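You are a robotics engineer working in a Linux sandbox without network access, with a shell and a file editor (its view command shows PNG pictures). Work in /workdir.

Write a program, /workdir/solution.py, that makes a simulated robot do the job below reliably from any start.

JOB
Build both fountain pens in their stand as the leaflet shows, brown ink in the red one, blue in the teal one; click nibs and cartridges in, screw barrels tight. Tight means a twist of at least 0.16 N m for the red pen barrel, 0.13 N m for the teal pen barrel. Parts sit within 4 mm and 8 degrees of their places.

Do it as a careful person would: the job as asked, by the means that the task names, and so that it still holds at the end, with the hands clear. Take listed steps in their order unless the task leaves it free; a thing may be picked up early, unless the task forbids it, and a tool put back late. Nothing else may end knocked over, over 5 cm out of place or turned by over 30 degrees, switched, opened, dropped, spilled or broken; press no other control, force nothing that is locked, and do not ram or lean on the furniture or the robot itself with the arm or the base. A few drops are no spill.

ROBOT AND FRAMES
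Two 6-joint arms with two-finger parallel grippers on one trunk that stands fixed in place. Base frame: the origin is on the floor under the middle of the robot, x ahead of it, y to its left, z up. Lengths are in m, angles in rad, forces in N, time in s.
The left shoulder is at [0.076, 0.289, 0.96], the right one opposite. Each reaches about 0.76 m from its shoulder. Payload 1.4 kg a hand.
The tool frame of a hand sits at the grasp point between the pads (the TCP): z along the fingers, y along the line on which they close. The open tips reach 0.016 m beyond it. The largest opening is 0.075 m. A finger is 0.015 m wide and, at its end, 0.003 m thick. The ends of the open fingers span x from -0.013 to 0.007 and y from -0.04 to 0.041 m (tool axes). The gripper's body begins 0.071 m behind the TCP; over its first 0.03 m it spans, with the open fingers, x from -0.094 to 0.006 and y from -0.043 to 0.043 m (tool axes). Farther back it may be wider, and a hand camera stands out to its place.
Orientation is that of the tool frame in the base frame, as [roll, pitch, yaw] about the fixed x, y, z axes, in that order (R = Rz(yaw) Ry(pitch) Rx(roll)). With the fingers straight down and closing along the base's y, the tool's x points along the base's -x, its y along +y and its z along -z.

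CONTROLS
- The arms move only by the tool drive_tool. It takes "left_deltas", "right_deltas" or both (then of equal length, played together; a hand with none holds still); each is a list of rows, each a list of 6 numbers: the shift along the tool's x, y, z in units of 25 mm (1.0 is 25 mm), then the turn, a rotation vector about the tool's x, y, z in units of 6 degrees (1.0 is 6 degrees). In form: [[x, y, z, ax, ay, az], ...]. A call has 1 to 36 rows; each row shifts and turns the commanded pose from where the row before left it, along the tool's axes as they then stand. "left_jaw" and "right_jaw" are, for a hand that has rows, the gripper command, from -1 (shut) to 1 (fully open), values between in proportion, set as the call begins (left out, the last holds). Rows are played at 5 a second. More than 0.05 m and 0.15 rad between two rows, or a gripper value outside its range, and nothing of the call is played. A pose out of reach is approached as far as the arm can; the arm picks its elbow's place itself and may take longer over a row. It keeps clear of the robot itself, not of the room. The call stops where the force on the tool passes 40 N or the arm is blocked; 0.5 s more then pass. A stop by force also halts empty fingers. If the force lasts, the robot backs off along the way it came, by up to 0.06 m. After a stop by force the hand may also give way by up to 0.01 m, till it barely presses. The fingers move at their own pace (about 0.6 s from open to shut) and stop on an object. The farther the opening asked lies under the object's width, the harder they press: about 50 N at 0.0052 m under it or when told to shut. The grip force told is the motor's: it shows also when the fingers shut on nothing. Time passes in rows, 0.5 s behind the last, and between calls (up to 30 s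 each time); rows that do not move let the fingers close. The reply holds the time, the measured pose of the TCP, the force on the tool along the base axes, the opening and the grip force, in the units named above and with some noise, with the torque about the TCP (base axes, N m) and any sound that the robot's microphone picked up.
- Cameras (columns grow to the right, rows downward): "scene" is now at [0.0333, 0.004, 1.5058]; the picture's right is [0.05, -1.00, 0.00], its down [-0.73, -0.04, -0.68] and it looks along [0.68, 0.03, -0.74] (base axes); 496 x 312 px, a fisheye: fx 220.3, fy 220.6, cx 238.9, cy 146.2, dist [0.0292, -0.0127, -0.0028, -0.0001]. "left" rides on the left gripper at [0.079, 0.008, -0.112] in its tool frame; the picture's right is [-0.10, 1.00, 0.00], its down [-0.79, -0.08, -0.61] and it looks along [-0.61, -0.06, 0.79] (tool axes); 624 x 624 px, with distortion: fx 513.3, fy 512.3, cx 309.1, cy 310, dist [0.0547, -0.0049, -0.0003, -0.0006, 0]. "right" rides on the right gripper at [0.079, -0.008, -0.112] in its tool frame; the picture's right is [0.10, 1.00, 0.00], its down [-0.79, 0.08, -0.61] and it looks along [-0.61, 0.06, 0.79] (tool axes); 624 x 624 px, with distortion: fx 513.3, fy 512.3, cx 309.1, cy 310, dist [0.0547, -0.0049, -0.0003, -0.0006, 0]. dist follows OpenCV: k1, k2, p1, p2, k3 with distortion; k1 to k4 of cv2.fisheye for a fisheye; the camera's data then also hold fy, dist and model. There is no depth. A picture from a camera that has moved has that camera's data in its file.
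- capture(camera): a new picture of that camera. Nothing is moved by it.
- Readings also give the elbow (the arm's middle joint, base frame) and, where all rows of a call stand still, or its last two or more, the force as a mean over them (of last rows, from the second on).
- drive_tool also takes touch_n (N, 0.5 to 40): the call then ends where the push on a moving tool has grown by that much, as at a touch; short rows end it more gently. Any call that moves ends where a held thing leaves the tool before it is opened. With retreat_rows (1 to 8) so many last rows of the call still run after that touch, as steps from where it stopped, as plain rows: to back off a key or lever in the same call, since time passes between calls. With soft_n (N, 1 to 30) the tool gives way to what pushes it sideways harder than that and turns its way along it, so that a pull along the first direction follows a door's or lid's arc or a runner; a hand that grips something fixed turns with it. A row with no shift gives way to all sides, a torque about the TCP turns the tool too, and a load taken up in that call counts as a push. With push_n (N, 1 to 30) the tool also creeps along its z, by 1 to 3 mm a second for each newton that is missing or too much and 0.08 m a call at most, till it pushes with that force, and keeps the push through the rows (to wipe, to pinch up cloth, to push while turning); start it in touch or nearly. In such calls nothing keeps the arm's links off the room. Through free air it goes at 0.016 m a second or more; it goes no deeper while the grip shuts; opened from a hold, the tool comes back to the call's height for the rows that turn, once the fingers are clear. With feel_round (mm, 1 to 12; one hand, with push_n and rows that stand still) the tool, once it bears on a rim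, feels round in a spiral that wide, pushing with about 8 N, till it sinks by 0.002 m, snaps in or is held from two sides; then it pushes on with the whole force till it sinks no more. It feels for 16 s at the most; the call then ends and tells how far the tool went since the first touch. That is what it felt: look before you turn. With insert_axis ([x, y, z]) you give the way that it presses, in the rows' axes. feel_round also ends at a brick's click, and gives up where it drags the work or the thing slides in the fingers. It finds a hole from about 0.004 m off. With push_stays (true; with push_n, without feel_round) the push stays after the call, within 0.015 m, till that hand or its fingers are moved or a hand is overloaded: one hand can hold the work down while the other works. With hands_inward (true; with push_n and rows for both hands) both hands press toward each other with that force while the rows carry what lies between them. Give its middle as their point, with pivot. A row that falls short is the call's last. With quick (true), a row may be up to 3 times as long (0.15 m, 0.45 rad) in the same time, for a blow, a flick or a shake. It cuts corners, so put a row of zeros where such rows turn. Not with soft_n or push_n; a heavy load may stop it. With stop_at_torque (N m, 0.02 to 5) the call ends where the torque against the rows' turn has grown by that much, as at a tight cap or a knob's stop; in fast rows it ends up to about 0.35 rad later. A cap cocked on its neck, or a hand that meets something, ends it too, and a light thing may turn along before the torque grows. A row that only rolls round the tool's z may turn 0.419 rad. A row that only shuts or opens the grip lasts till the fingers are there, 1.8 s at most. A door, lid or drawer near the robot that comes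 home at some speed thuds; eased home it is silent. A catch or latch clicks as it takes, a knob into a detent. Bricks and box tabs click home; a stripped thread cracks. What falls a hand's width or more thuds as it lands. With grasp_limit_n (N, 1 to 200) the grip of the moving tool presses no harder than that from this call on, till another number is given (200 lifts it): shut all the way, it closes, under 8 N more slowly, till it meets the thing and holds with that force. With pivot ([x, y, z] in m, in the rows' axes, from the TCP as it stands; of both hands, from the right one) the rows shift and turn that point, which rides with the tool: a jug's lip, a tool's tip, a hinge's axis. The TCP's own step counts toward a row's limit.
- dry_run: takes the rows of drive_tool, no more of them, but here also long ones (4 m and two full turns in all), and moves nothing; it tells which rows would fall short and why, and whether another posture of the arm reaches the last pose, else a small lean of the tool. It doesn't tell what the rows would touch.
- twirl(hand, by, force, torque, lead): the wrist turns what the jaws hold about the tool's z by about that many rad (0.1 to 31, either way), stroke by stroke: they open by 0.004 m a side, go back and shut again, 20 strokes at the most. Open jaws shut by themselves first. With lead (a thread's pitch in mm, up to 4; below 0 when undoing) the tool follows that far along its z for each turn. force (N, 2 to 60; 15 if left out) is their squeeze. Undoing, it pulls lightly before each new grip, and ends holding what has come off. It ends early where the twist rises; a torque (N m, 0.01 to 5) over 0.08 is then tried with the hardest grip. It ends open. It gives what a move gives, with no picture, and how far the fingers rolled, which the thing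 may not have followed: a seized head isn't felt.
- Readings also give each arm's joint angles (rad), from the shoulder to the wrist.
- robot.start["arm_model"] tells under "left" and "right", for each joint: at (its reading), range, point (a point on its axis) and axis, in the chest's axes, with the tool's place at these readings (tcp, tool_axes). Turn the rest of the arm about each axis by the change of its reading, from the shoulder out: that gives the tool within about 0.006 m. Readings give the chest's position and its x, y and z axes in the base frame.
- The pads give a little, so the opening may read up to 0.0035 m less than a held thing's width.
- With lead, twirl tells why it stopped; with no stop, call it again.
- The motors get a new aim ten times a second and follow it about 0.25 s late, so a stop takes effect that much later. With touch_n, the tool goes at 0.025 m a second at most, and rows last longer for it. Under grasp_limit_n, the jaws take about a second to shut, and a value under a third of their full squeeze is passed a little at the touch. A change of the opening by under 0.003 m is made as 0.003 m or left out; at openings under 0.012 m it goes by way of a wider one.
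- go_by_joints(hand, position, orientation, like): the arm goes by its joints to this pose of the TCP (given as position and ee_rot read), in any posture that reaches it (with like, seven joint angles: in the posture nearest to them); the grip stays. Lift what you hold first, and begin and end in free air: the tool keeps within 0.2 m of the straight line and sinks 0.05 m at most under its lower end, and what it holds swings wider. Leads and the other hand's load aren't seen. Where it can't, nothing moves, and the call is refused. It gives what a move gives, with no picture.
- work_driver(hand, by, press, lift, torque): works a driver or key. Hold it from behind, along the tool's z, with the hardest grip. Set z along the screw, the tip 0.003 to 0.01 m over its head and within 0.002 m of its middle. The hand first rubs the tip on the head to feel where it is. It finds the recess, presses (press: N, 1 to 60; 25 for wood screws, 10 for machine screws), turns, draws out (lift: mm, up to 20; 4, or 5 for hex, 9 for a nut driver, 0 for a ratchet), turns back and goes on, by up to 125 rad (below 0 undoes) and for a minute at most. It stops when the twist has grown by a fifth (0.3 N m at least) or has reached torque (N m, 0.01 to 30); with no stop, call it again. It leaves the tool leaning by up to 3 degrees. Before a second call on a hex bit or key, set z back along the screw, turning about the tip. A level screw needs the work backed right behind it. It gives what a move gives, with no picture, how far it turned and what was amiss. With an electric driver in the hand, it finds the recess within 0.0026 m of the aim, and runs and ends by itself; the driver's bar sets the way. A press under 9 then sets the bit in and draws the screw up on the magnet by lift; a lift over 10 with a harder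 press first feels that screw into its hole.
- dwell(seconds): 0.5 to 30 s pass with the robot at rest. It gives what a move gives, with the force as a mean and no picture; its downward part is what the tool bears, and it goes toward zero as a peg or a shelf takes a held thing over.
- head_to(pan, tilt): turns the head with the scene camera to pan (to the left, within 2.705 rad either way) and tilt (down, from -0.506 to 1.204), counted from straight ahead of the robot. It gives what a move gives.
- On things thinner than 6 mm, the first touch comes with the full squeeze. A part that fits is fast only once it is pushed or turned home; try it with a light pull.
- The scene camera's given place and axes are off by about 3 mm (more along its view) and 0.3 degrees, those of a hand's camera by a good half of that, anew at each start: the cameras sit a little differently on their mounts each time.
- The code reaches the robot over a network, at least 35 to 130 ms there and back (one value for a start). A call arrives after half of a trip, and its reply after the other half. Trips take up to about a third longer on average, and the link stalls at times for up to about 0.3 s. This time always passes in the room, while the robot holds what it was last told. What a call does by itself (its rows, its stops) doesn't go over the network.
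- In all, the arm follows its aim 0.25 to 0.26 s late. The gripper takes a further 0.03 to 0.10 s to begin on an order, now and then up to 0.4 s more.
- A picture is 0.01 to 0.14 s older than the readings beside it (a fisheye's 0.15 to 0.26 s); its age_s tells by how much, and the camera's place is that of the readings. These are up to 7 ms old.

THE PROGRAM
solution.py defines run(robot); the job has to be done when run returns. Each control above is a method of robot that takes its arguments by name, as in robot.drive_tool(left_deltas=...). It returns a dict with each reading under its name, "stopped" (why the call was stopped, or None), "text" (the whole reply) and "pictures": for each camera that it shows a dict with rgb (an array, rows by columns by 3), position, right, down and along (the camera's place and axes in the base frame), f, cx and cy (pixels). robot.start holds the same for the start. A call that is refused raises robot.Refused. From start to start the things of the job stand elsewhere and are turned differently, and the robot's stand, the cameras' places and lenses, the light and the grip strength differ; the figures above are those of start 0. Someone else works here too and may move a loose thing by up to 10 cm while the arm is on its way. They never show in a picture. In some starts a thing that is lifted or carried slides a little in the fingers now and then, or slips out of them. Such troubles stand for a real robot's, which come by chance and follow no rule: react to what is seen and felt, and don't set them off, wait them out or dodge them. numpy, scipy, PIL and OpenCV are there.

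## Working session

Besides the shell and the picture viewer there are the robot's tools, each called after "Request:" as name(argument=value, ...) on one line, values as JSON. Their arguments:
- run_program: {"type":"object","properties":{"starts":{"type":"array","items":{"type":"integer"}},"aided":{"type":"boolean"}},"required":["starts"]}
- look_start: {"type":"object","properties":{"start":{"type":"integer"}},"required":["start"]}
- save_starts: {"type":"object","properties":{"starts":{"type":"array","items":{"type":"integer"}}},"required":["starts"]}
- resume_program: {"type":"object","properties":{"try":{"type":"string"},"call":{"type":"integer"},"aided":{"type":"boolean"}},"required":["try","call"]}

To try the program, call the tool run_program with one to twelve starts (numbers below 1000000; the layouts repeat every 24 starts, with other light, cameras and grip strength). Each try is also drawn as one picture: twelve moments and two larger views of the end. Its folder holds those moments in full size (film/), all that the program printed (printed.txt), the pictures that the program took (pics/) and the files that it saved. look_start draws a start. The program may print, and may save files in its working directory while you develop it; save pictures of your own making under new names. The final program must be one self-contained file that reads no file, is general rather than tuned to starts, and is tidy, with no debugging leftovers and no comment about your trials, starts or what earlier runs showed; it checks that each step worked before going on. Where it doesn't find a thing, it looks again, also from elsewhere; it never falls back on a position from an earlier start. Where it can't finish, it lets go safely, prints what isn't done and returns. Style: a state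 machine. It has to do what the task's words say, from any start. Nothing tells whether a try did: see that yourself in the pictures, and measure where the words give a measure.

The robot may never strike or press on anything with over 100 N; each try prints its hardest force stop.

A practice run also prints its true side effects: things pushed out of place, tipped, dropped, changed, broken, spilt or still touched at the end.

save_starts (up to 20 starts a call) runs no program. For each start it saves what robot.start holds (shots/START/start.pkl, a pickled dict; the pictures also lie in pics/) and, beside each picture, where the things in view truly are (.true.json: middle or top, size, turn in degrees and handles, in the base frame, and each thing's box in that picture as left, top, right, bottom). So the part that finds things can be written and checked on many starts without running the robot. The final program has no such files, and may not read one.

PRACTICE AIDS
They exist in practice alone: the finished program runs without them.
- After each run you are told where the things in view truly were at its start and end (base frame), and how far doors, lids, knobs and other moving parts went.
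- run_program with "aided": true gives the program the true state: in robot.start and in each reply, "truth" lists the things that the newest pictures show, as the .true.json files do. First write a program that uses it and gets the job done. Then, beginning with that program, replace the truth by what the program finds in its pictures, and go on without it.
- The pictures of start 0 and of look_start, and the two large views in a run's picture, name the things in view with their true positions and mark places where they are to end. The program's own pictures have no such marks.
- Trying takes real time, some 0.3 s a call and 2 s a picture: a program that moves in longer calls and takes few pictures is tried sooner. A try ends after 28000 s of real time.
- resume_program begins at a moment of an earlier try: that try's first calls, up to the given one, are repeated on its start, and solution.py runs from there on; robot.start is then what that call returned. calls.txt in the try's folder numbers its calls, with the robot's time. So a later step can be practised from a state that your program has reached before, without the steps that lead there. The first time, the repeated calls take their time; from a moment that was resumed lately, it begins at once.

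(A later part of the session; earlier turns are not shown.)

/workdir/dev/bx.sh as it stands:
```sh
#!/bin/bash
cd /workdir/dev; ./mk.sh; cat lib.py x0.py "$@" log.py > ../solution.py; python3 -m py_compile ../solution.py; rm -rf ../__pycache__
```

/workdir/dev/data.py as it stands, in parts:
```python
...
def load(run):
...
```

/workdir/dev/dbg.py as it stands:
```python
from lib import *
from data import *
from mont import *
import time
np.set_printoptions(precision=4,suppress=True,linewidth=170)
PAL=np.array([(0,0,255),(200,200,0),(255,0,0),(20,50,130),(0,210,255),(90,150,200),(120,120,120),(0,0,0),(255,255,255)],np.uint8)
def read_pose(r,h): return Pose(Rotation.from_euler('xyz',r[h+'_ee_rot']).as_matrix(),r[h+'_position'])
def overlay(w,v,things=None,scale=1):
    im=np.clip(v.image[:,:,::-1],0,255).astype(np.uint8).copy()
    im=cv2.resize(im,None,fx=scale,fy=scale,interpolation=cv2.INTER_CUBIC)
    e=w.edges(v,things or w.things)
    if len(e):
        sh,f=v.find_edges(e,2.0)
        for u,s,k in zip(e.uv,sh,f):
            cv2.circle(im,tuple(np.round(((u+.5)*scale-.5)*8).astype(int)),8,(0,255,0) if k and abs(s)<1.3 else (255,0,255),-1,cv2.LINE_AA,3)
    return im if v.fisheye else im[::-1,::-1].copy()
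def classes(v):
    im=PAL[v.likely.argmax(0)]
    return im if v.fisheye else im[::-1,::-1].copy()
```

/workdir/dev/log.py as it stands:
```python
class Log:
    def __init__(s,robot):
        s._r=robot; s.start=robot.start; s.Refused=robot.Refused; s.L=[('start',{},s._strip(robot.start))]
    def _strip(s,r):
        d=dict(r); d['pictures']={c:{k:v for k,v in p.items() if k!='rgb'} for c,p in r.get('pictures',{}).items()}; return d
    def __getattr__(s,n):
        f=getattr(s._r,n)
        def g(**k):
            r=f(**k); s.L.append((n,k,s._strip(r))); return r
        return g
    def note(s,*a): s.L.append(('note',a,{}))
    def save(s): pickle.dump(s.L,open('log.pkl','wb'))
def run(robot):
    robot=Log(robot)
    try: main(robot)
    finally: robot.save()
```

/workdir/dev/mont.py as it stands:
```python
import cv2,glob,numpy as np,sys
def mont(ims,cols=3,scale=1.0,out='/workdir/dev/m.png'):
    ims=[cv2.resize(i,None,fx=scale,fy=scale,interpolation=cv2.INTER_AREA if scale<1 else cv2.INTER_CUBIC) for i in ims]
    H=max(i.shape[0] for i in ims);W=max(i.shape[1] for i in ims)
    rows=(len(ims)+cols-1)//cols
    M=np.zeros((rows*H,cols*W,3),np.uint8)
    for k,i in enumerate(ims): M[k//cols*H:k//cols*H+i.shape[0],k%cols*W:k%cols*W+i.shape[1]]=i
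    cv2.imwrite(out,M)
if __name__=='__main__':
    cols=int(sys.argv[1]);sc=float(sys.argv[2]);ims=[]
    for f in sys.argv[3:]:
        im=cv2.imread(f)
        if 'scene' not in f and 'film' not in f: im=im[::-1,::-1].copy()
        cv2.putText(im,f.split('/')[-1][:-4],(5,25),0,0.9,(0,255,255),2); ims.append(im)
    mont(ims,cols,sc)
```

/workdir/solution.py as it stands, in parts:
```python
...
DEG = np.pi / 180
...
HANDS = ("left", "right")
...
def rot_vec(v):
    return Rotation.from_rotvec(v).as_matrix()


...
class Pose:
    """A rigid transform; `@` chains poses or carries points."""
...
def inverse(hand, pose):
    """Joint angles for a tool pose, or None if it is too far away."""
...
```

```bash
cd /workdir/runs/009_start21; grep -v "{'name'" printed.txt | cut -c1-190 | head -130
```

```text
best spin -20 0.8958580202142417
True
far call 6 miss [ 1.3 -0.8  7.2] [-0.2 -1.3  0.3] F [1.3, 1.4, 3.1] [0.11, 0.11, -0.03] gap 0.034 0.0 
 look 1 left far d [-1.7  2.  -4.5] [-2.31  2.51  1.7 ] cap0:0.81 barrel0:0.91 holderL:1.00 ink2:0.97 stand:1.00
near call 8 miss [-1.4  0.7 -1.8] [0.5 0.2 0.1] F [-7.2, 1.2, 1.3] [-0.09, 0.11, 0.04] gap 0.034 0.0 
 look 2 left near d [ 0.3 -0.9  0.5] [-0.47  0.02  0.04] cap0:0.74 barrel0:0.80 holderL:1.00 ink2:1.00
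True
near call 11 miss [ 0.6 -0.5  0.9] [ 0.1 -0.6  0.1] F [-6.5, 2.3, 0.5] [-0.08, -0.06, -0.06] gap 0.034 0.1 
at call 12 miss [ 0.3 -0.3 -0.6] [0.3 0.  0.2] F [-5.9, 2.0, 0.3] [-0.04, 0.07, -0.06] gap 0.034 0.0 
 look 3 left at d [1.  0.3 0.9] [-0.1  -0.03 -0.04] cap0:0.74 ink2:1.00 holderL:0.90 barrel0:0.98
True
at call 20 miss [ 0.3  0.  -0. ] [-0.1 -0.1  0.4] F [-4.5, 0.9, 0.1] [-0.07, -0.1, 0.06] gap 0.034 0.0 
shut call 21 miss [ 0.2  0.5 -0. ] [ 0.  -0.1  0.5] F [-4.3, 1.5, 0.3] [-0.02, -0.05, 0.07] gap 0.0148 49.8 
lift call 22 miss [ 0.2 -0.7  0.3] [-0.1  0.3 -0.3] F [1.1, -0.3, -3.8] [-0.05, -0.11, -0.13] gap 0.0148 50.1 
lift call 23 miss [0.6 0.  1.2] [0.  0.1 0.1] F [-0.1, -0.3, -4.9] [-0.01, -0.11, 0.08] gap 0.0148 50.2 
lift call 24 miss [ 1.6 -0.9  1.4] [-0.2 -0.2 -0.2] F [-1.0, 0.3, -2.6] [-0.03, -0.13, -0.11] gap 0.0148 49.9 
lift call 25 miss [ 1.4 -0.1  1.8] [-0.  -0.1  0. ] F [0.2, 0.3, -4.0] [-0.01, -0.1, 0.08] gap 0.0148 50.2 
 look 4 left held d [ 0.   1.1 -0.8] [0.13 0.06 0.27] cap0:0.61 barrel0:0.88 holderL:0.87 ink2:1.00
in hand [0.679 0.009 0.143] [-0.485  0.002 -0.874] 29.02166149027539
best spin -30 0.21000020343764625
True
over call 27 miss [ 2.1  1.5 -0.2] [-0.2  0.2  0.1] F [-5.6, 5.1, 0.0] [0.03, 0.1, -0.1] gap 0.0148 50.3 
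 look 5 left over d [-0.8  4.   0.4] [ 0.42  0.03 -0.06] stand:0.95 cap0:0.75
 look 6 right side d [-0.9  4.4 10.6] [-0.67 -4.22 -1.26] stand:0.99 cap0:0.74 ink2:0.65
slid call 32 miss [-1.2  2.8 -0.9] [0.2 0.4 0.1] F [0.4, -0.1, 2.8] [0.12, 0.0, -0.01] gap 0.0146 49.7 
 look 7 left al d [1.  1.  0.1] [ 0.11 -0.23  0.  ] stand:0.96 cap0:0.87
 look 8 right al d [-0.1  0.2  0.3] [ 0.01 -0.18 -0.06] stand:0.99 cap0:0.90 ink2:0.65
False
settled call 41 miss [-2.4  1.6 -1.2] [ 0.3  0.  -0.3] F [-3.3, 3.2, 0.9] [0.18, 0.02, -0.03] gap 0.0146 50.1 
slid call 42 miss [ 1.4 -1.6  1.2] [-0.3 -0.1  0.1] F [0.5, 0.2, 2.5] [-0.05, 0.13, 0.0] gap 0.0146 50.1 
 look 9 left al d [-0.2  0.3 -0.3] [-0.01  0.02 -0.01] stand:0.97 cap0:0.88
 look 10 right al d [-0.2 -0.   0.2] [-0.01 -0.08 -0.  ] stand:0.99 cap0:0.92 ink2:0.88
True
settled call 51 miss [-0.1  0.2 -0.4] [ 0.2  0.3 -0.2] F [5.0, -3.0, -2.2] [-0.04, -0.06, -0.08] gap 0.0146 50.1 
 look 11 left al d [-0.   0.7 -1. ] [ 0.18  0.03 -0.15] stand:0.96 cap0:0.89
 look 12 right al d [-0.3  0.2  0.1] [-0.   -0.02  0.04] stand:1.00 cap0:0.96 ink2:1.00
seen call 53 miss [ 0.3 -0.8  0.5] [0.  0.3 0.1] F [5.0, -3.0, -2.2] [-0.04, -0.06, -0.08] gap 0.0146 50.1 
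in hand [0.821 0.021 0.784] [-0.489  0.002 -0.872] [0.108 0.093 0.123]
True
settled call 60 miss [-0.7  0.  -0.2] [ 0.2  0.5 -0.2] F [3.9, -3.4, -1.8] [-0.1, -0.02, 0.03] gap 0.0146 49.9 
down 19 call 61 miss [-0.1  1.1 -0.8] [0.3 0.2 0.1] F [-5.5, 3.6, 0.8] [0.05, 0.07, 0.12] gap 0.0146 50.2 
down 16 call 62 miss [-1.8 -0.1 -3.4] [ 0.1  0.4 -0.1] F [-7.5, 3.4, 2.8] [0.0, 0.02, 0.05] gap 0.0146 49.8 
down 12 call 63 miss [-0.2  1.3 -1.2] [0.4 0.2 0.1] F [0.4, -1.3, 2.1] [0.07, 0.05, 0.07] gap 0.0146 49.3 
down 8 call 64 miss [-0.4  0.3 -1.4] [0.1 0.2 0. ] F [0.5, -0.9, 4.4] [-0.02, 0.18, 0.02] gap 0.0146 50.1 
down 4 call 65 miss [-0.  1. -5.] [0.3 0.  0.1] F [-2.7, 0.3, 7.4] [0.16, 0.17, 0.11] gap 0.0146 49.5 
down 0 call 66 miss [-0.4  0.6 -8.7] [ 0.1  0.2 -0. ] F [-2.6, 0.1, 9.4] [0.02, 0.24, 0.01] gap 0.0146 50.0 
down -4 call 67 miss [ -0.1   1.2 -12.3] [0.3 0.  0.2] F [-3.3, -0.2, 11.5] [0.17, 0.19, 0.09] gap 0.0146 49.9 
 look 13 right in d [-0.4  0.1 -0.1] [0.01 0.03 0.01] stand:1.00 ink2:1.00
press 3 call 69 miss [ 0.7  1.3 -8.1] [ 0.4 -0.1  0.3] F [-2.4, 0.4, 12.6] [0.17, 0.16, 0.07] gap 0.0146 49.9 
press 6 call 70 miss [ 1.2  1.1 -7.3] [ 0.3 -0.2  0.3] F [-2.6, 1.8, 15.7] [0.11, 0.15, 0.08] gap 0.0146 49.8 
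press 10 call 71 miss [ 1.9  1.2 -6.5] [ 0.3 -0.3  0.3] F [-3.9, 2.2, 17.4] [0.11, 0.11, 0.1] gap 0.0146 50.2 
press 15 call 72 miss [ 3.3  1.  -5.2] [ 0.3 -0.6  0.3] F [-2.1, 0.8, 22.4] [0.09, 0.1, 0.09] gap 0.0146 50.5 
press 20 call 73 miss [ 8.2 -1.3  1.4] [-0.2 -1.6  0.4] F [-3.8, 1.0, 26.3] [0.05, -0.01, 0.08] gap 0.0146 50.2 
press 25 call 74 miss [10.1 -1.6  3.2] [-0.2 -2.   0.5] F [-2.6, -1.2, 29.7] [0.03, -0.01, 0.06] gap 0.0146 50.1 
 look 14 right pressed d [-0.2  0.2  0.1] [ 0.   -0.01 -0.  ] stand:0.89 ink2:1.00
press 12 call 76 miss [ 2.2  1.7 -5.9] [ 0.4 -0.4  0.4] F [-5.3, 2.7, 21.0] [0.01, 0.04, 0.05] gap 0.0146 50.5 
press 0 call 77 miss [ 0.   1.4 -9.5] [0.3 0.2 0.3] F [-2.9, 1.7, 6.0] [0.0, 0.0, 0.0] gap 0.0146 49.2 
open call 78 miss [-0.9  2.  -9.5] [0.5 0.4 0.3] F [-0.8, 0.0, 2.2] [0.03, 0.11, -0.04] gap 0.0336 0.0 
 look 15 left after d [ 0.2  1.  -0.9] [ 0.29 -0.05 -0.11] stand:0.91 cap0:0.77 barrel1:1.00
 look 16 right after d [ 0.1 -0.3  0.1] [-0.09 -0.01 -0.07] stand:0.96 cap0:0.69 ink2:1.00 barrel0:0.93
best spin 20 0.89585802021423
True
far call 85 miss [6.9 1.1 7.5] [ 0.4 -1.5  0.1] F [1.1, -0.9, 2.4] [-0.12, 0.08, 0.02] gap 0.0336 0.1 
 look 17 right far d [-1.9 -1.1 -2.1] [ 0.22  0.58 -0.34] cap1:0.93 barrel1:0.86 holderR:0.98 ink3:0.82 stand:1.00
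near call 87 miss [-5.5 -0.9 -4.4] [ 0.   1.1 -0. ] F [-4.7, -1.5, 1.4] [0.07, 0.12, 0.0] gap 0.0336 0.1 
 look 18 right near d [-1.3 -1.2 -3.5] [0.14 0.52 0.01] cap1:0.74 barrel1:0.72 ink3:0.90 holderR:0.98
True
near call 90 miss [ 0.7 -0.7 -0.9] [-0.4 -0.5 -0.3] F [0.8, -0.7, -4.8] [0.01, -0.11, -0.08] gap 0.0336 0.0 
at call 91 miss [-0.9 -1.5 -1.3] [-0.   0.3 -0. ] F [-5.9, -1.8, 1.7] [0.06, 0.07, 0.07] gap 0.0336 0.1 
 look 19 right at d [-1.7 -1.1 -3.6] [-0.08  0.43  0.16] cap1:0.74 ink3:0.97 holderR:0.78 barrel1:0.90
True
at call 94 miss [ 0.2  0.1 -0.5] [ 0.3 -0.1  0. ] F [-0.4, 0.1, -5.1] [0.06, -0.12, 0.13] gap 0.0336 0.0 
shut call 95 miss [-0.   0.  -0.8] [ 0.3 -0.1  0.1] F [0.4, -2.1, 0.5] [0.02, -0.11, 0.1] gap 0.0148 49.7 
lift call 96 miss [-0.4  0.4 -0.6] [-0.1  0.  -0.1] F [0.3, 0.4, -4.1] [0.01, -0.11, -0.11] gap 0.0148 50.0 
lift call 97 miss [-0.3 -0.6  0.2] [ 0.2 -0.1  0.1] F [0.1, -0.1, -4.3] [0.07, -0.11, 0.09] gap 0.0148 50.1 
lift call 98 miss [-1.5 -0.2 -1.4] [-0.1  0.2  0. ] F [0.5, 1.8, -4.3] [-0.02, -0.12, -0.1] gap 0.0148 50.0 
lift call 99 miss [ 0.  -0.4  0.1] [ 0.1  0.  -0. ] F [0.1, -0.8, -5.3] [0.04, -0.11, 0.11] gap 0.0148 49.8 
 look 20 right held d [ 0.1  0.2 -0.6] [ 0.08  0.08 -0.06] cap1:0.74 barrel1:0.95 holderR:0.89 ink3:0.89
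in hand [-1.186 -0.014  2.11 ] [-0.499  0.005 -0.866] 29.961913385540853
best spin 40 0.2099996408340492
True
over call 101 miss [ 0.6 -1.9 -1.8] [-0.3  0.2 -0.3] F [-6.5, -4.1, 0.9] [-0.08, 0.08, -0.09] gap 0.0146 49.4 
 look 21 right over d [ 0.6 -0.8 -3.1] [-0.27 -0.   -0.03] stand:0.92 cap1:0.74 cap0:0.73 barrel0:0.76 holderL:1.00
 look 22 left side d [-1.6  3.7 -3.7] [0.43 0.52 0.16] stand:0.89 cap0:0.71 barrel1:0.96 cap1:0.12 holderR:0.68 ink3:0.84
slid call 107 miss [4.6 3.5 3.6] [ 0.6 -0.7  0.2] F [-1.8, -0.2, 3.0] [-0.11, 0.01, 0.02] gap 0.0146 50.2 
 look 23 right al d [-0.5  1.6 -0.7] [ 0.02 -0.07  0.37] stand:0.98 cap1:0.76 cap0:0.69 barrel0:0.65 holderL:0.83
 look 24 left al d [ 0.2  0.1 -0. ] [-0.04  0.01 -0.03] stand:0.93 cap0:0.75 barrel1:0.96 cap1:0.58 holderR:0.68 ink3:0.79
True
settled call 116 miss [-0.1 -0.6  0.3] [-0.3 -0.   0.1] F [-6.2, -3.6, 1.6] [0.0, -0.09, -0.12] gap 0.0146 50.4 
slid call 117 miss [-1.4  0.8 -0.1] [ 0.1  0.4 -0.1] F [0.2, 0.2, 3.4] [0.03, 0.18, 0.0] gap 0.0146 50.0 
 look 25 right al d [-0.4  0.7 -1. ] [0.23 0.17 0.02] stand:0.92 cap1:0.77 cap0:0.72 barrel0:0.83 holderL:0.90
 look 26 left al d [-0.   0.2 -0.2] [ 0.01 -0.01 -0.06] stand:0.92 barrel1:0.96 cap0:0.68 cap1:0.89 holderR:0.67 ink3:0.79
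True
settled call 126 miss [0.  0.7 0.1] [-0.1  0.1 -0.3] F [-0.4, -1.5, -4.0] [-0.03, 0.1, 0.07] gap 0.0146 49.9 
 look 27 right al d [-0.3 -0.6 -1.6] [-0.25  0.04  0.16] stand:0.92 cap1:0.75 cap0:0.73 barrel0:0.78 holderL:0.75
 look 28 left al d [ 0.1  0.1 -0. ] [-0.01 -0.    0.04] stand:0.88 barrel1:0.96 cap0:0.66 cap1:0.84 holderR:0.67 ink3:0.74
seen call 128 miss [1.4 2.1 1.2] [ 0.1  0.1 -0.4] F [-0.4, -1.5, -4.0] [-0.03, 0.1, 0.07] gap 0.0146 49.9 
in hand [-0.063 -0.029  0.663] [-0.491  0.005 -0.871] [0.123 0.115 0.102]
True
settled call 135 miss [-0.1 -0.3 -0.5] [-0.2 -0.  -0. ] F [1.6, 0.6, -3.8] [0.0, 0.06, 0.11] gap 0.0146 49.8 
down 19 call 136 miss [-1.3 -0.2 -1.1] [-0.   0.   0.2] F [0.3, -0.3, 3.5] [-0.01, 0.1, 0.05] gap 0.0146 49.8 
down 16 call 137 miss [-0.7 -0.3 -1.1] [-0.2  0.2 -0.1] F [-0.8, 0.4, 3.2] [-0.14, 0.07, -0.12] gap 0.0146 50.0 
down 12 call 138 miss [-0.6  0.2  0.1] [ 0.1 -0.   0.1] F [0.8, -0.4, 3.9] [-0.01, 0.1, 0.12] gap 0.0146 49.5 
down 8 call 139 miss [ 0.3 -0.1 -0.4] [ 0.1 -0.2 -0.1] F [0.3, 0.2, 2.6] [-0.02, 0.08, -0.11] gap 0.0146 50.0 
down 4 call 140 miss [-0.8 -0.4 -0.9] [-0.1  0.2  0.1] F [-0.2, -1.5, 2.9] [-0.01, 0.07, 0.08] gap 0.0146 50.4 
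down 0 call 141 miss [ 0.4 -0.7  0.1] [-0.1 -0.1 -0.4] F [-0.1, -0.2, 2.5] [-0.08, 0.05, -0.11] gap 0.0146 50.1 
down -4 call 142 miss [-0.8 -0.  -2.9] [0.  0.2 0. ] F [-0.6, -2.0, 6.9] [-0.08, 0.09, 0.07] gap 0.0146 50.0 
 look 29 left in d [-0.3  0.1 -0.3] [ 0.03  0.03 -0.04] stand:0.88 cap0:0.69 holderR:0.72 barrel1:0.91 ink3:0.63
press 3 call 144 miss [-0.5  0.4  1.2] [ 0.2  0.1 -0.2] F [-0.6, -0.5, 7.6] [-0.03, 0.08, -0.05] gap 0.0146 50.2 
press 6 call 145 miss [-0.3  1.   1.7] [ 0.3  0.1 -0.2] F [-0.4, 0.4, 10.5] [-0.02, 0.06, -0.08] gap 0.0146 50.2 
press 10 call 146 miss [0.1 1.7 2.2] [ 0.5  0.1 -0.3] F [-0.8, -0.5, 13.9] [-0.07, 0.02, -0.04] gap 0.0146 50.3 
press 15 call 147 miss [0.7 2.8 2.9] [ 0.7 -0.  -0.2] F [-0.6, -0.9, 18.7] [-0.1, -0.07, -0.01] gap 0.0146 49.7 
press 20 call 148 miss [4.2 5.8 5.3] [ 1.2 -0.5 -0.3] F [-0.2, -0.4, 23.3] [-0.08, -0.09, -0.07] gap 0.0146 49.9 
press 25 call 149 miss [ 6.6  7.9 10. ] [ 1.8 -1.1 -0.2] F [1.3, 0.7, 25.9] [-0.09, -0.21, -0.04] gap 0.0146 50.1 
 look 30 left pressed d [-0.1 -0.  -0. ] [-0.01  0.01 -0.04] stand:0.71 cap0:0.65 holderR:0.68 ink3:0.79
press 12 call 151 miss [-0.3  1.9  2.1] [ 0.5  0.2 -0.2] F [-0.1, 0.2, 16.6] [-0.09, -0.07, -0.04] gap 0.0146 50.0 
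press 0 call 152 miss [-1.2 -1.   0.2] [-0.2  0.3 -0.2] F [0.5, -0.1, 0.6] [-0.01, -0.04, 0.0] gap 0.0146 49.5 
open call 153 miss [-0.9 -0.9  0.2] [-0.2  0.3 -0.2] F [1.1, 0.5, 1.0] [-0.03, -0.02, 0.01] gap 0.0336 0.0 
 look 31 right after d [ 0.4  0.9 -1.3] [-0.02 -0.09  0.01] stand:0.91 cap1:0.90 cap0:0.63
 look 32 left after d [ 0.   0.2 -0.1] [0.02 0.03 0.02] stand:0.84 cap0:0.69 barrel1:0.95 cap1:0.79 holderR:0.72 ink3:0.79
```

```bash
cd /workdir/runs/009_start21; grep "red desk" printed.txt | cut -c1-200; cat > /workdir/dev/om.py <<'E'
import sys,glob,cv2
from mont import mont
run=glob.glob(f'/workdir/runs/{sys.argv[1]}*')[0]
cols=int(sys.argv[2]); sc=float(sys.argv[3])
mont([cv2.imread(f'{run}/o{int(n):03d}.jpg') for n in sys.argv[4:]],cols,sc)
E
cd /workdir/dev; python3 om.py 009 4 0.7 1 3 4 5 6 11 12 13 14 15 28 30
```

```text
{'name': 'red desk pen cap', 'centre': [0.451, 0.059, 0.79], 'size': [0.016, 0.016, 0.06], 'yaw': -11.0, 'tilt': 0, 'foot_top_z': [0.76, 0.82]}
    {'name': 'red desk pen cap', 'centre': [0.451, 0.059, 0.79], 'size': [0.016, 0.016, 0.06], 'yaw': -11.0, 'tilt': 0, 'foot_top_z': [0.76, 0.82]}
    {'name': 'red desk pen cap', 'centre': [0.451, 0.059, 0.79], 'size': [0.016, 0.016, 0.06], 'yaw': -11.0, 'tilt': 0, 'foot_top_z': [0.76, 0.82]}
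    {'name': 'red desk pen cap', 'centre': [0.451, 0.059, 0.79], 'size': [0.016, 0.016, 0.06], 'yaw': -11.0, 'tilt': 0, 'foot_top_z': [0.76, 0.82]}
    {'name': 'red desk pen cap', 'centre': [0.451, 0.059, 0.79], 'size': [0.016, 0.016, 0.06], 'yaw': -11.0, 'tilt': 0, 'foot_top_z': [0.76, 0.82]}
    {'name': 'red desk pen cap', 'centre': [0.451, 0.059, 0.79], 'size': [0.016, 0.016, 0.06], 'yaw': -11.0, 'tilt': 0, 'foot_top_z': [0.76, 0.82]}
    {'name': 'red desk pen cap', 'centre': [0.451, 0.059, 0.79], 'size': [0.016, 0.016, 0.06], 'yaw': -11.0, 'tilt': 0, 'foot_top_z': [0.76, 0.82]}
    {'name': 'red desk pen cap', 'centre': [0.451, 0.059, 0.79], 'size': [0.016, 0.016, 0.06], 'yaw': -11.0, 'tilt': 0, 'foot_top_z': [0.76, 0.82]}
    {'name': 'red desk pen cap', 'centre': [0.451, 0.059, 0.79], 'size': [0.016, 0.016, 0.06], 'yaw': -11.0, 'tilt': 0, 'foot_top_z': [0.76, 0.82]}
[44.658 -1.423  8.923] [0.011 0.042 0.999] {'name': 'red desk pen cap', 'centre': [0.451, 0.059, 0.778], 'size': [0.016, 0.016, 0.06], 'yaw': -12.0, 'tilt': 0, 'foot_top_z': [0.748, 0.808]}
```

View /workdir/dev/m.png

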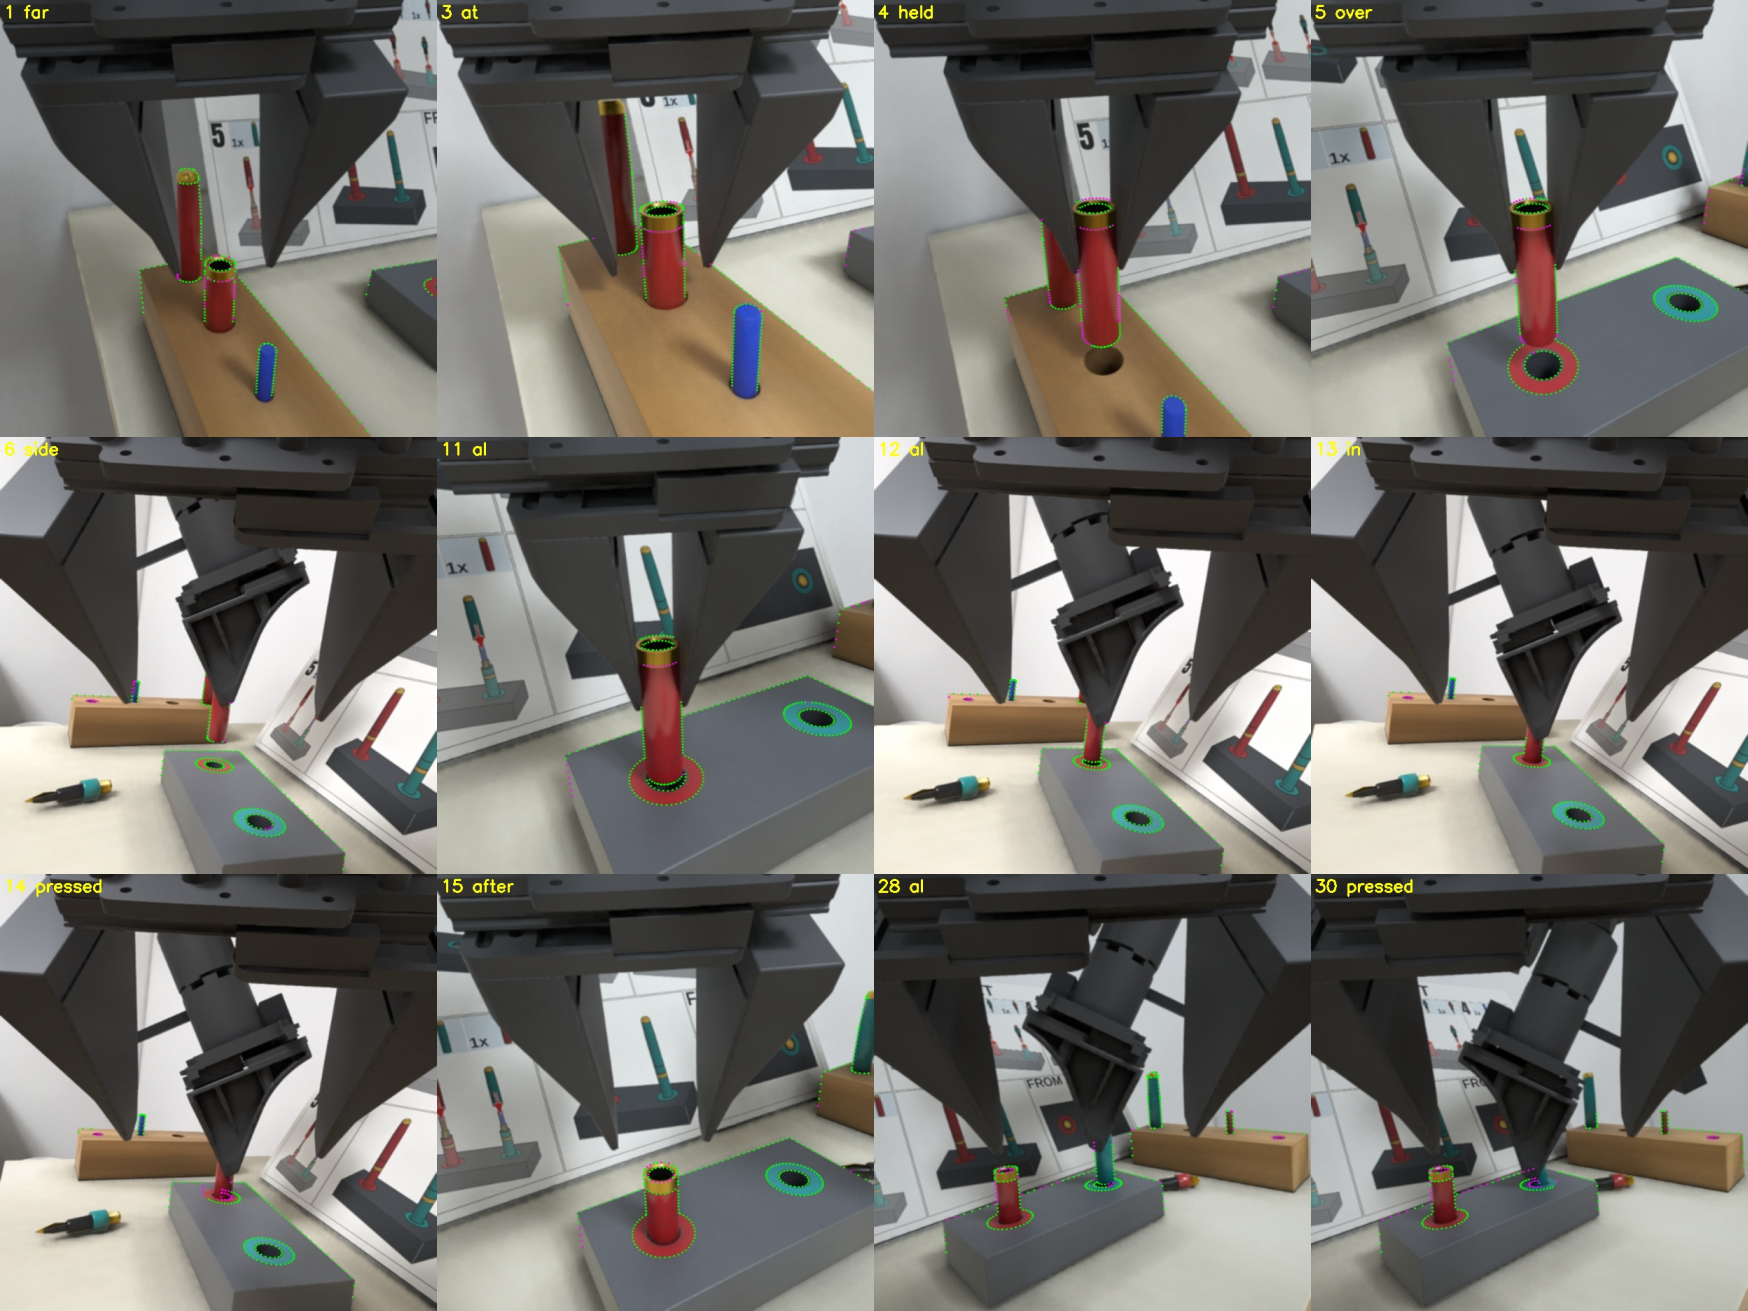

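```bash
cd /workdir/dev
cat > j.py <<'E'
from dbg import *
import sys
def history(run):
    L,S=load(run); r0=L[0][2]; cmd={h:read_pose(r0,h) for h in HANDS}; out=[]; n=0; last=r0
    for name,k,r in L[1:]:
        if name=='note': continue
        n+=1
        for h in HANDS:
            if h+'_deltas' in k:
                a0=inverse(h,cmd[h])
                for row in k[h+'_deltas']: cmd[h]=cmd[h]@Pose(rot_vec(np.array(row[3:])*6*DEG),np.array(row[:3])*0.025)
                q=lambda r:(np.delete(r[h+'_joint angles'],2)+inverse(h,read_pose(r,h)))/2
                out.append((n,h,a0,inverse(h,cmd[h]),q(last),q(r),len(k[h+'_deltas'])))
        if 'left_position' in r: last=r
    return out
if __name__=='__main__':
    np.set_printoptions(precision=2,formatter={'float':lambda x:'%6.2f'%x})
    for n,h,a0,a1,q0,q1,rows in history(sys.argv[1]):
        if int(sys.argv[2])<=n<=int(sys.argv[3]): print(n,h[0],rows,'daim',(a1-a0)/DEG,'dq',(q1-q0)/DEG,'lead',(a1-q1)/DEG)
E
python3 j.py 009 27 66;  python3 j.py 009 107 141
```

```text
27 l 17 daim [ 23.72  11.77 -10.83  -0.68   9.07  15.35] dq [ 23.85   8.60 -10.90   1.96   7.68  13.80] lead [  0.23   1.33  -1.31  -1.32   0.89   0.80]
29 r 3 daim [  0.00   0.00   0.00   0.00   0.00   0.00] dq [ -0.06  -0.00   0.01  -0.01   0.00   0.00] lead [ -0.15  -0.91   0.35  -1.02  -0.83  -0.69]
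30 r 33 daim [ 54.95  14.85  31.53 -77.01 -19.98   5.11] dq [ 54.45  12.80  31.00 -76.45 -19.95   3.71] lead [  0.34   1.13   0.88  -1.58  -0.85   0.71]
32 l 4 daim [ -0.95   1.91   2.35  -2.33  -2.36   0.37] dq [ -0.32   1.83   0.37  -2.41  -0.59   0.26] lead [ -0.44   1.33   0.95  -1.12  -0.99   0.76]
35 l 3 daim [ -0.00   0.02  -0.00   2.83   0.00   0.00] dq [ -0.11   0.03   0.16   0.60  -0.22  -0.02] lead [ -0.34   1.32   0.79   1.11  -0.78   0.78]
36 l 3 daim [  0.00   0.00   0.00  -2.56  -0.00   0.08] dq [ -0.00   0.05  -0.06  -0.42   0.12  -0.00] lead [ -0.33   1.27   0.85  -1.03  -0.89   0.87]
37 l 3 daim [ -0.00  -0.00  -0.00   2.29   0.00   0.41] dq [ -0.08  -0.01   0.12   0.07  -0.14   0.40] lead [ -0.25   1.28   0.73   1.19  -0.76   0.87]
38 l 3 daim [ -0.00   0.00  -0.00   0.00   0.00  -2.10] dq [  0.02   0.04   0.04   0.32   0.10  -0.30] lead [ -0.27   1.24   0.69   0.87  -0.86  -0.93]
39 l 3 daim [  0.00  -0.00  -2.21  -0.00  -0.00   1.98] dq [ -0.02   0.00  -0.12   0.07   0.03   0.34] lead [ -0.25   1.24  -1.40   0.80  -0.90   0.71]
40 l 3 daim [  0.00  -0.00  -0.21   0.00  -0.31  -2.03] dq [ -0.02   0.03  -0.18   0.08  -0.07  -0.25] lead [ -0.23   1.20  -1.44   0.73  -1.13  -1.06]
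41 l 3 daim [  0.00   0.00   0.00  -1.96  -0.00   1.91] dq [ -0.00   0.01  -0.27  -0.34  -0.14   0.15] lead [ -0.22   1.20  -1.17  -0.90  -1.00   0.70]
42 l 3 daim [  0.60   0.46   3.18  -1.18   2.00  -2.05] dq [  0.23   0.23   1.41  -1.17   0.29  -0.58] lead [  0.15   1.42   0.59  -0.90   0.71  -0.77]
45 l 3 daim [  0.00  -3.24   0.00  -0.51  -0.00   2.00] dq [ -0.03  -0.15  -0.07  -0.42   0.04   0.56] lead [  0.18  -1.67   0.66  -1.00   0.67   0.67]
46 l 3 daim [ -0.00  -0.00  -0.00   2.42   0.00   0.08] dq [  0.11  -0.04  -0.05   0.32   0.03   0.05] lead [  0.07  -1.63   0.71   1.10   0.64   0.70]
47 l 3 daim [ -0.00   0.00  -0.00  -0.00  -0.00  -1.73] dq [ -0.01   0.00   0.04   0.06  -0.05  -0.20] lead [  0.08  -1.63   0.67   1.04   0.70  -0.83]
48 l 3 daim [  0.00   0.00   0.00  -2.19  -0.00  -0.00] dq [ -0.08  -0.06   0.12  -0.12   0.07  -0.25] lead [  0.16  -1.57   0.55  -1.03   0.62  -0.57]
49 l 3 daim [ -0.00   3.08  -0.00  -0.26   0.00   1.64] dq [  0.09   0.23  -0.01  -0.24  -0.10   0.15] lead [  0.07   1.29   0.56  -1.04   0.72   0.91]
50 l 3 daim [  0.00  -3.08   0.00   0.00  -0.00  -1.89] dq [ -0.08  -0.20   0.05  -0.57   0.11  -0.20] lead [  0.14  -1.60   0.51  -0.47   0.61  -0.78]
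51 l 3 daim [ -0.00  -0.00  -0.00   2.10   0.00   1.99] dq [ -0.02  -0.03   0.04   0.42  -0.11   0.25] lead [  0.16  -1.57   0.47   1.21   0.72   0.96]
54 l 3 daim [  0.00   0.00   0.00  -2.41  -0.00   0.31] dq [  0.09   0.02  -0.05  -0.39   0.09   0.71] lead [  0.07  -1.59   0.51  -0.81   0.63   0.56]
55 l 3 daim [ -0.00  -0.00  -0.00   2.39   0.00  -1.78] dq [  0.01  -0.01  -0.01   0.90   0.00  -0.24] lead [  0.07  -1.59   0.52   0.68   0.63  -0.98]
56 l 3 daim [  0.00   0.00   0.00  -2.09  -0.00  -0.16] dq [ -0.01  -0.08   0.12  -0.33   0.01  -0.33] lead [  0.08  -1.50   0.40  -1.07   0.62  -0.80]
57 l 3 daim [  0.00   0.00   0.00  -0.33  -0.00   1.52] dq [ -0.00   0.01  -0.03  -0.04  -0.04   0.11] lead [  0.08  -1.51   0.43  -1.37   0.66   0.61]
58 l 3 daim [  0.00   0.00   0.00  -0.34  -0.00  -1.55] dq [ -0.01   0.02   0.02  -0.41   0.04  -0.12] lead [  0.09  -1.53   0.41  -1.29   0.62  -0.82]
59 l 3 daim [ -0.00  -0.00  -0.00   2.12   0.00   1.64] dq [  0.02  -0.01  -0.00   0.04  -0.02   0.12] lead [  0.07  -1.52   0.41   0.79   0.64   0.70]
60 l 3 daim [ -0.00  -0.00  -0.00   0.15   0.00  -1.64] dq [ -0.12  -0.02   0.02  -0.01  -0.06  -0.16] lead [  0.18  -1.50   0.39   0.95   0.70  -0.78]
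61 l 3 daim [ -0.00   3.77  -2.09  -2.45  -1.96  -0.16] dq [  0.10   0.79   0.04  -0.61  -0.24  -0.12] lead [  0.08   1.48  -1.74  -0.90  -1.02  -0.83]
62 l 3 daim [ -0.64   0.35   0.23  -0.57   1.83  -0.01] dq [ -0.28   0.08  -0.02  -0.15   0.25  -0.08] lead [ -0.28   1.74  -1.50  -1.31   0.56  -0.76]
63 l 3 daim [  0.44   0.47   2.40  -0.75  -1.81   0.00] dq [  0.17   0.65   0.51  -1.08  -0.33   0.02] lead [ -0.01   1.55   0.40  -0.99  -0.92  -0.78]
64 l 3 daim [ -0.00   0.48   0.28  -0.75   1.83  -0.02] dq [  0.01   0.54   0.12  -0.43   0.26  -0.04] lead [ -0.02   1.49   0.57  -1.31   0.64  -0.76]
65 l 3 daim [ -0.50   0.49   0.26  -0.74  -1.81  -0.00] dq [ -0.16   0.03   0.01  -0.15  -0.29  -0.01] lead [ -0.37   1.95   0.82  -1.90  -0.88  -0.75]
66 l 4 daim [  0.53   0.50   0.25  -0.74   1.82  -0.00] dq [  0.18   0.09  -0.00  -0.02   0.31   0.03] lead [ -0.02   2.36   1.07  -2.62   0.64  -0.78]
107 r 4 daim [ -0.96   1.22   3.39  -1.80  -0.10   1.83] dq [ -0.32   1.14   1.70  -1.44   0.05   0.31] lead [ -0.56   1.45   0.49  -1.30  -1.00   0.73]
110 r 3 daim [  0.00  -0.00  -2.37  -0.89   2.50  -0.00] dq [ -0.22   0.12  -0.47  -1.05   0.39   0.07] lead [ -0.34   1.33  -1.41  -1.14   1.11   0.66]
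111 r 3 daim [  0.00  -0.00  -0.24   3.40  -2.59   0.00] dq [ -0.00  -0.01  -0.27   0.70  -0.55  -0.01] lead [ -0.34   1.34  -1.39   1.55  -0.92   0.67]
112 r 3 daim [  0.00  -0.00   0.00   0.10  -0.00  -1.58] dq [ -0.01   0.00  -0.31   0.58  -0.14  -0.21] lead [ -0.33   1.34  -1.08   1.07  -0.78  -0.71]
113 r 3 daim [ -0.00   0.26  -0.00  -2.44   2.04  -0.00] dq [ -0.00   0.06  -0.03  -0.18   0.25  -0.11] lead [ -0.32   1.54  -1.04  -1.19   1.01  -0.60]
114 r 3 daim [ -0.00   0.15  -0.00   0.00  -0.00   1.89] dq [ -0.02   0.09   0.08  -0.22   0.11   0.60] lead [ -0.30   1.60  -1.12  -0.96   0.90   0.69]
115 r 3 daim [  0.00  -0.00   0.00   2.18  -2.17  -1.77] dq [  0.02   0.16  -0.17   0.24  -0.36  -0.18] lead [ -0.32   1.44  -0.95   0.98  -0.90  -0.90]
116 r 2 daim [  0.00  -0.00   0.00   0.10  -0.00  -0.35] dq [ -0.01   0.00   0.01  -0.01  -0.00  -0.01] lead [ -0.32   1.44  -0.96   1.09  -0.90  -1.24]
117 r 3 daim [  0.56   0.70   1.74  -2.92   2.14  -0.24] dq [  0.22   0.48   0.46  -0.99   0.35  -0.49] lead [  0.03   1.67   0.32  -0.84   0.89  -0.99]
120 r 3 daim [ -0.00   0.00  -0.00  -0.24   0.00   2.15] dq [  0.02   0.13   0.01  -0.34   0.15   0.48] lead [  0.01   1.54   0.31  -0.75   0.75   0.68]
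121 r 3 daim [  0.00  -3.38   0.00   2.32  -1.89  -2.00] dq [ -0.01  -0.12   0.03   0.03  -0.32  -0.20] lead [  0.02  -1.73   0.28   1.55  -0.83  -1.12]
122 r 2 daim [  0.00  -0.12   0.00   0.35   0.00  -0.42] dq [  0.01  -0.01   0.03   0.16   0.04  -0.37] lead [  0.01  -1.84   0.25   1.73  -0.87  -1.17]
123 r 3 daim [  0.00  -0.16   0.00   0.14   0.00   1.93] dq [  0.00   0.01  -0.06   0.27  -0.05   0.16] lead [  0.00  -2.01   0.31   1.60  -0.82   0.61]
124 r 3 daim [  0.00  -0.00  -1.85   0.00   0.00  -1.83] dq [ -0.02  -0.01  -0.05   0.45  -0.02  -0.34] lead [  0.02  -2.01  -1.49   1.15  -0.80  -0.88]
125 r 3 daim [ -0.00   0.00  -0.00  -2.40   0.00   1.67] dq [ -0.10  -0.00  -0.10  -0.10  -0.14   0.18] lead [  0.12  -2.01  -1.39  -1.15  -0.66   0.61]
126 r 3 daim [  0.00  -0.00   0.00  -0.26   1.80   0.23] dq [  0.02   0.00  -0.08  -0.11   0.26  -0.03] lead [  0.10  -2.01  -1.31  -1.30   0.88   0.87]
129 r 2 daim [  0.00   0.00  -0.00  -0.63  -0.00   0.77] dq [  0.09  -0.11  -0.23  -0.63   0.01   0.70] lead [  0.01  -1.89  -1.08  -1.30   0.86   0.93]
130 r 3 daim [ -0.00  -0.00   0.00   3.63   0.00   0.00] dq [ -0.01  -0.02  -0.00   1.05   0.06   0.03] lead [  0.01  -1.88  -1.08   1.28   0.80   0.91]
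131 r 4 daim [ -0.00   3.63  -0.00  -2.93  -1.78  -2.04] dq [  0.09   0.22  -0.16  -0.71  -0.21  -0.14] lead [ -0.08   1.54  -0.92  -0.94  -0.77  -0.99]
132 r 3 daim [  0.00  -0.00   0.00   2.76  -0.00  -0.32] dq [ -0.10   0.19  -0.02   0.77  -0.04  -0.46] lead [  0.02   1.35  -0.90   1.06  -0.73  -0.85]
133 r 3 daim [  0.00  -3.60   0.00  -2.19   0.00  -0.09] dq [  0.01  -0.19   0.07  -0.17  -0.07   0.09] lead [  0.01  -2.05  -0.97  -0.97  -0.65  -1.04]
134 r 3 daim [  0.00  -0.00   0.00  -0.00   1.65   0.00] dq [  0.00  -0.05  -0.01  -0.11   0.26  -0.23] lead [  0.01  -2.01  -0.96  -0.85   0.73  -0.80]
135 r 3 daim [ -0.00   0.00   0.00   0.00  -0.00   2.20] dq [ -0.04  -0.01  -0.02   0.01  -0.08   0.51] lead [  0.04  -2.00  -0.94  -0.86   0.81   0.89]
136 r 3 daim [  0.03   4.22   1.74  -1.15   0.15   0.00] dq [  0.10   0.79   0.07  -0.79   0.25   0.04] lead [ -0.03   1.43   0.73  -1.23   0.70   0.85]
137 r 3 daim [  0.10   0.37   0.23  -0.57  -1.57  -2.00] dq [  0.02   0.14   0.70  -1.03  -0.24  -0.22] lead [  0.06   1.66   0.25  -0.77  -0.63  -0.93]
138 r 3 daim [  0.03   0.47   0.30  -0.75   1.56   1.97] dq [  0.01   0.73  -0.00  -0.45   0.20   0.20] lead [  0.07   1.40   0.55  -1.07   0.73   0.85]
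139 r 3 daim [  0.00   0.49   0.27  -0.74  -1.57  -1.98] dq [  0.03   0.44   0.28  -0.51  -0.17  -0.17] lead [  0.05   1.45   0.54  -1.30  -0.67  -0.97]
140 r 3 daim [ -0.00   0.49   0.26  -0.74   1.56   1.97] dq [ -0.01   0.35   0.43  -1.16   0.16   0.13] lead [  0.06   1.59   0.38  -0.88   0.73   0.88]
141 r 3 daim [ -0.00   0.50   0.25  -0.74  -1.57  -1.98] dq [ -0.05   0.67   0.17  -0.56  -0.33  -0.30] lead [  0.11   1.42   0.45  -1.06  -0.50  -0.81]
```

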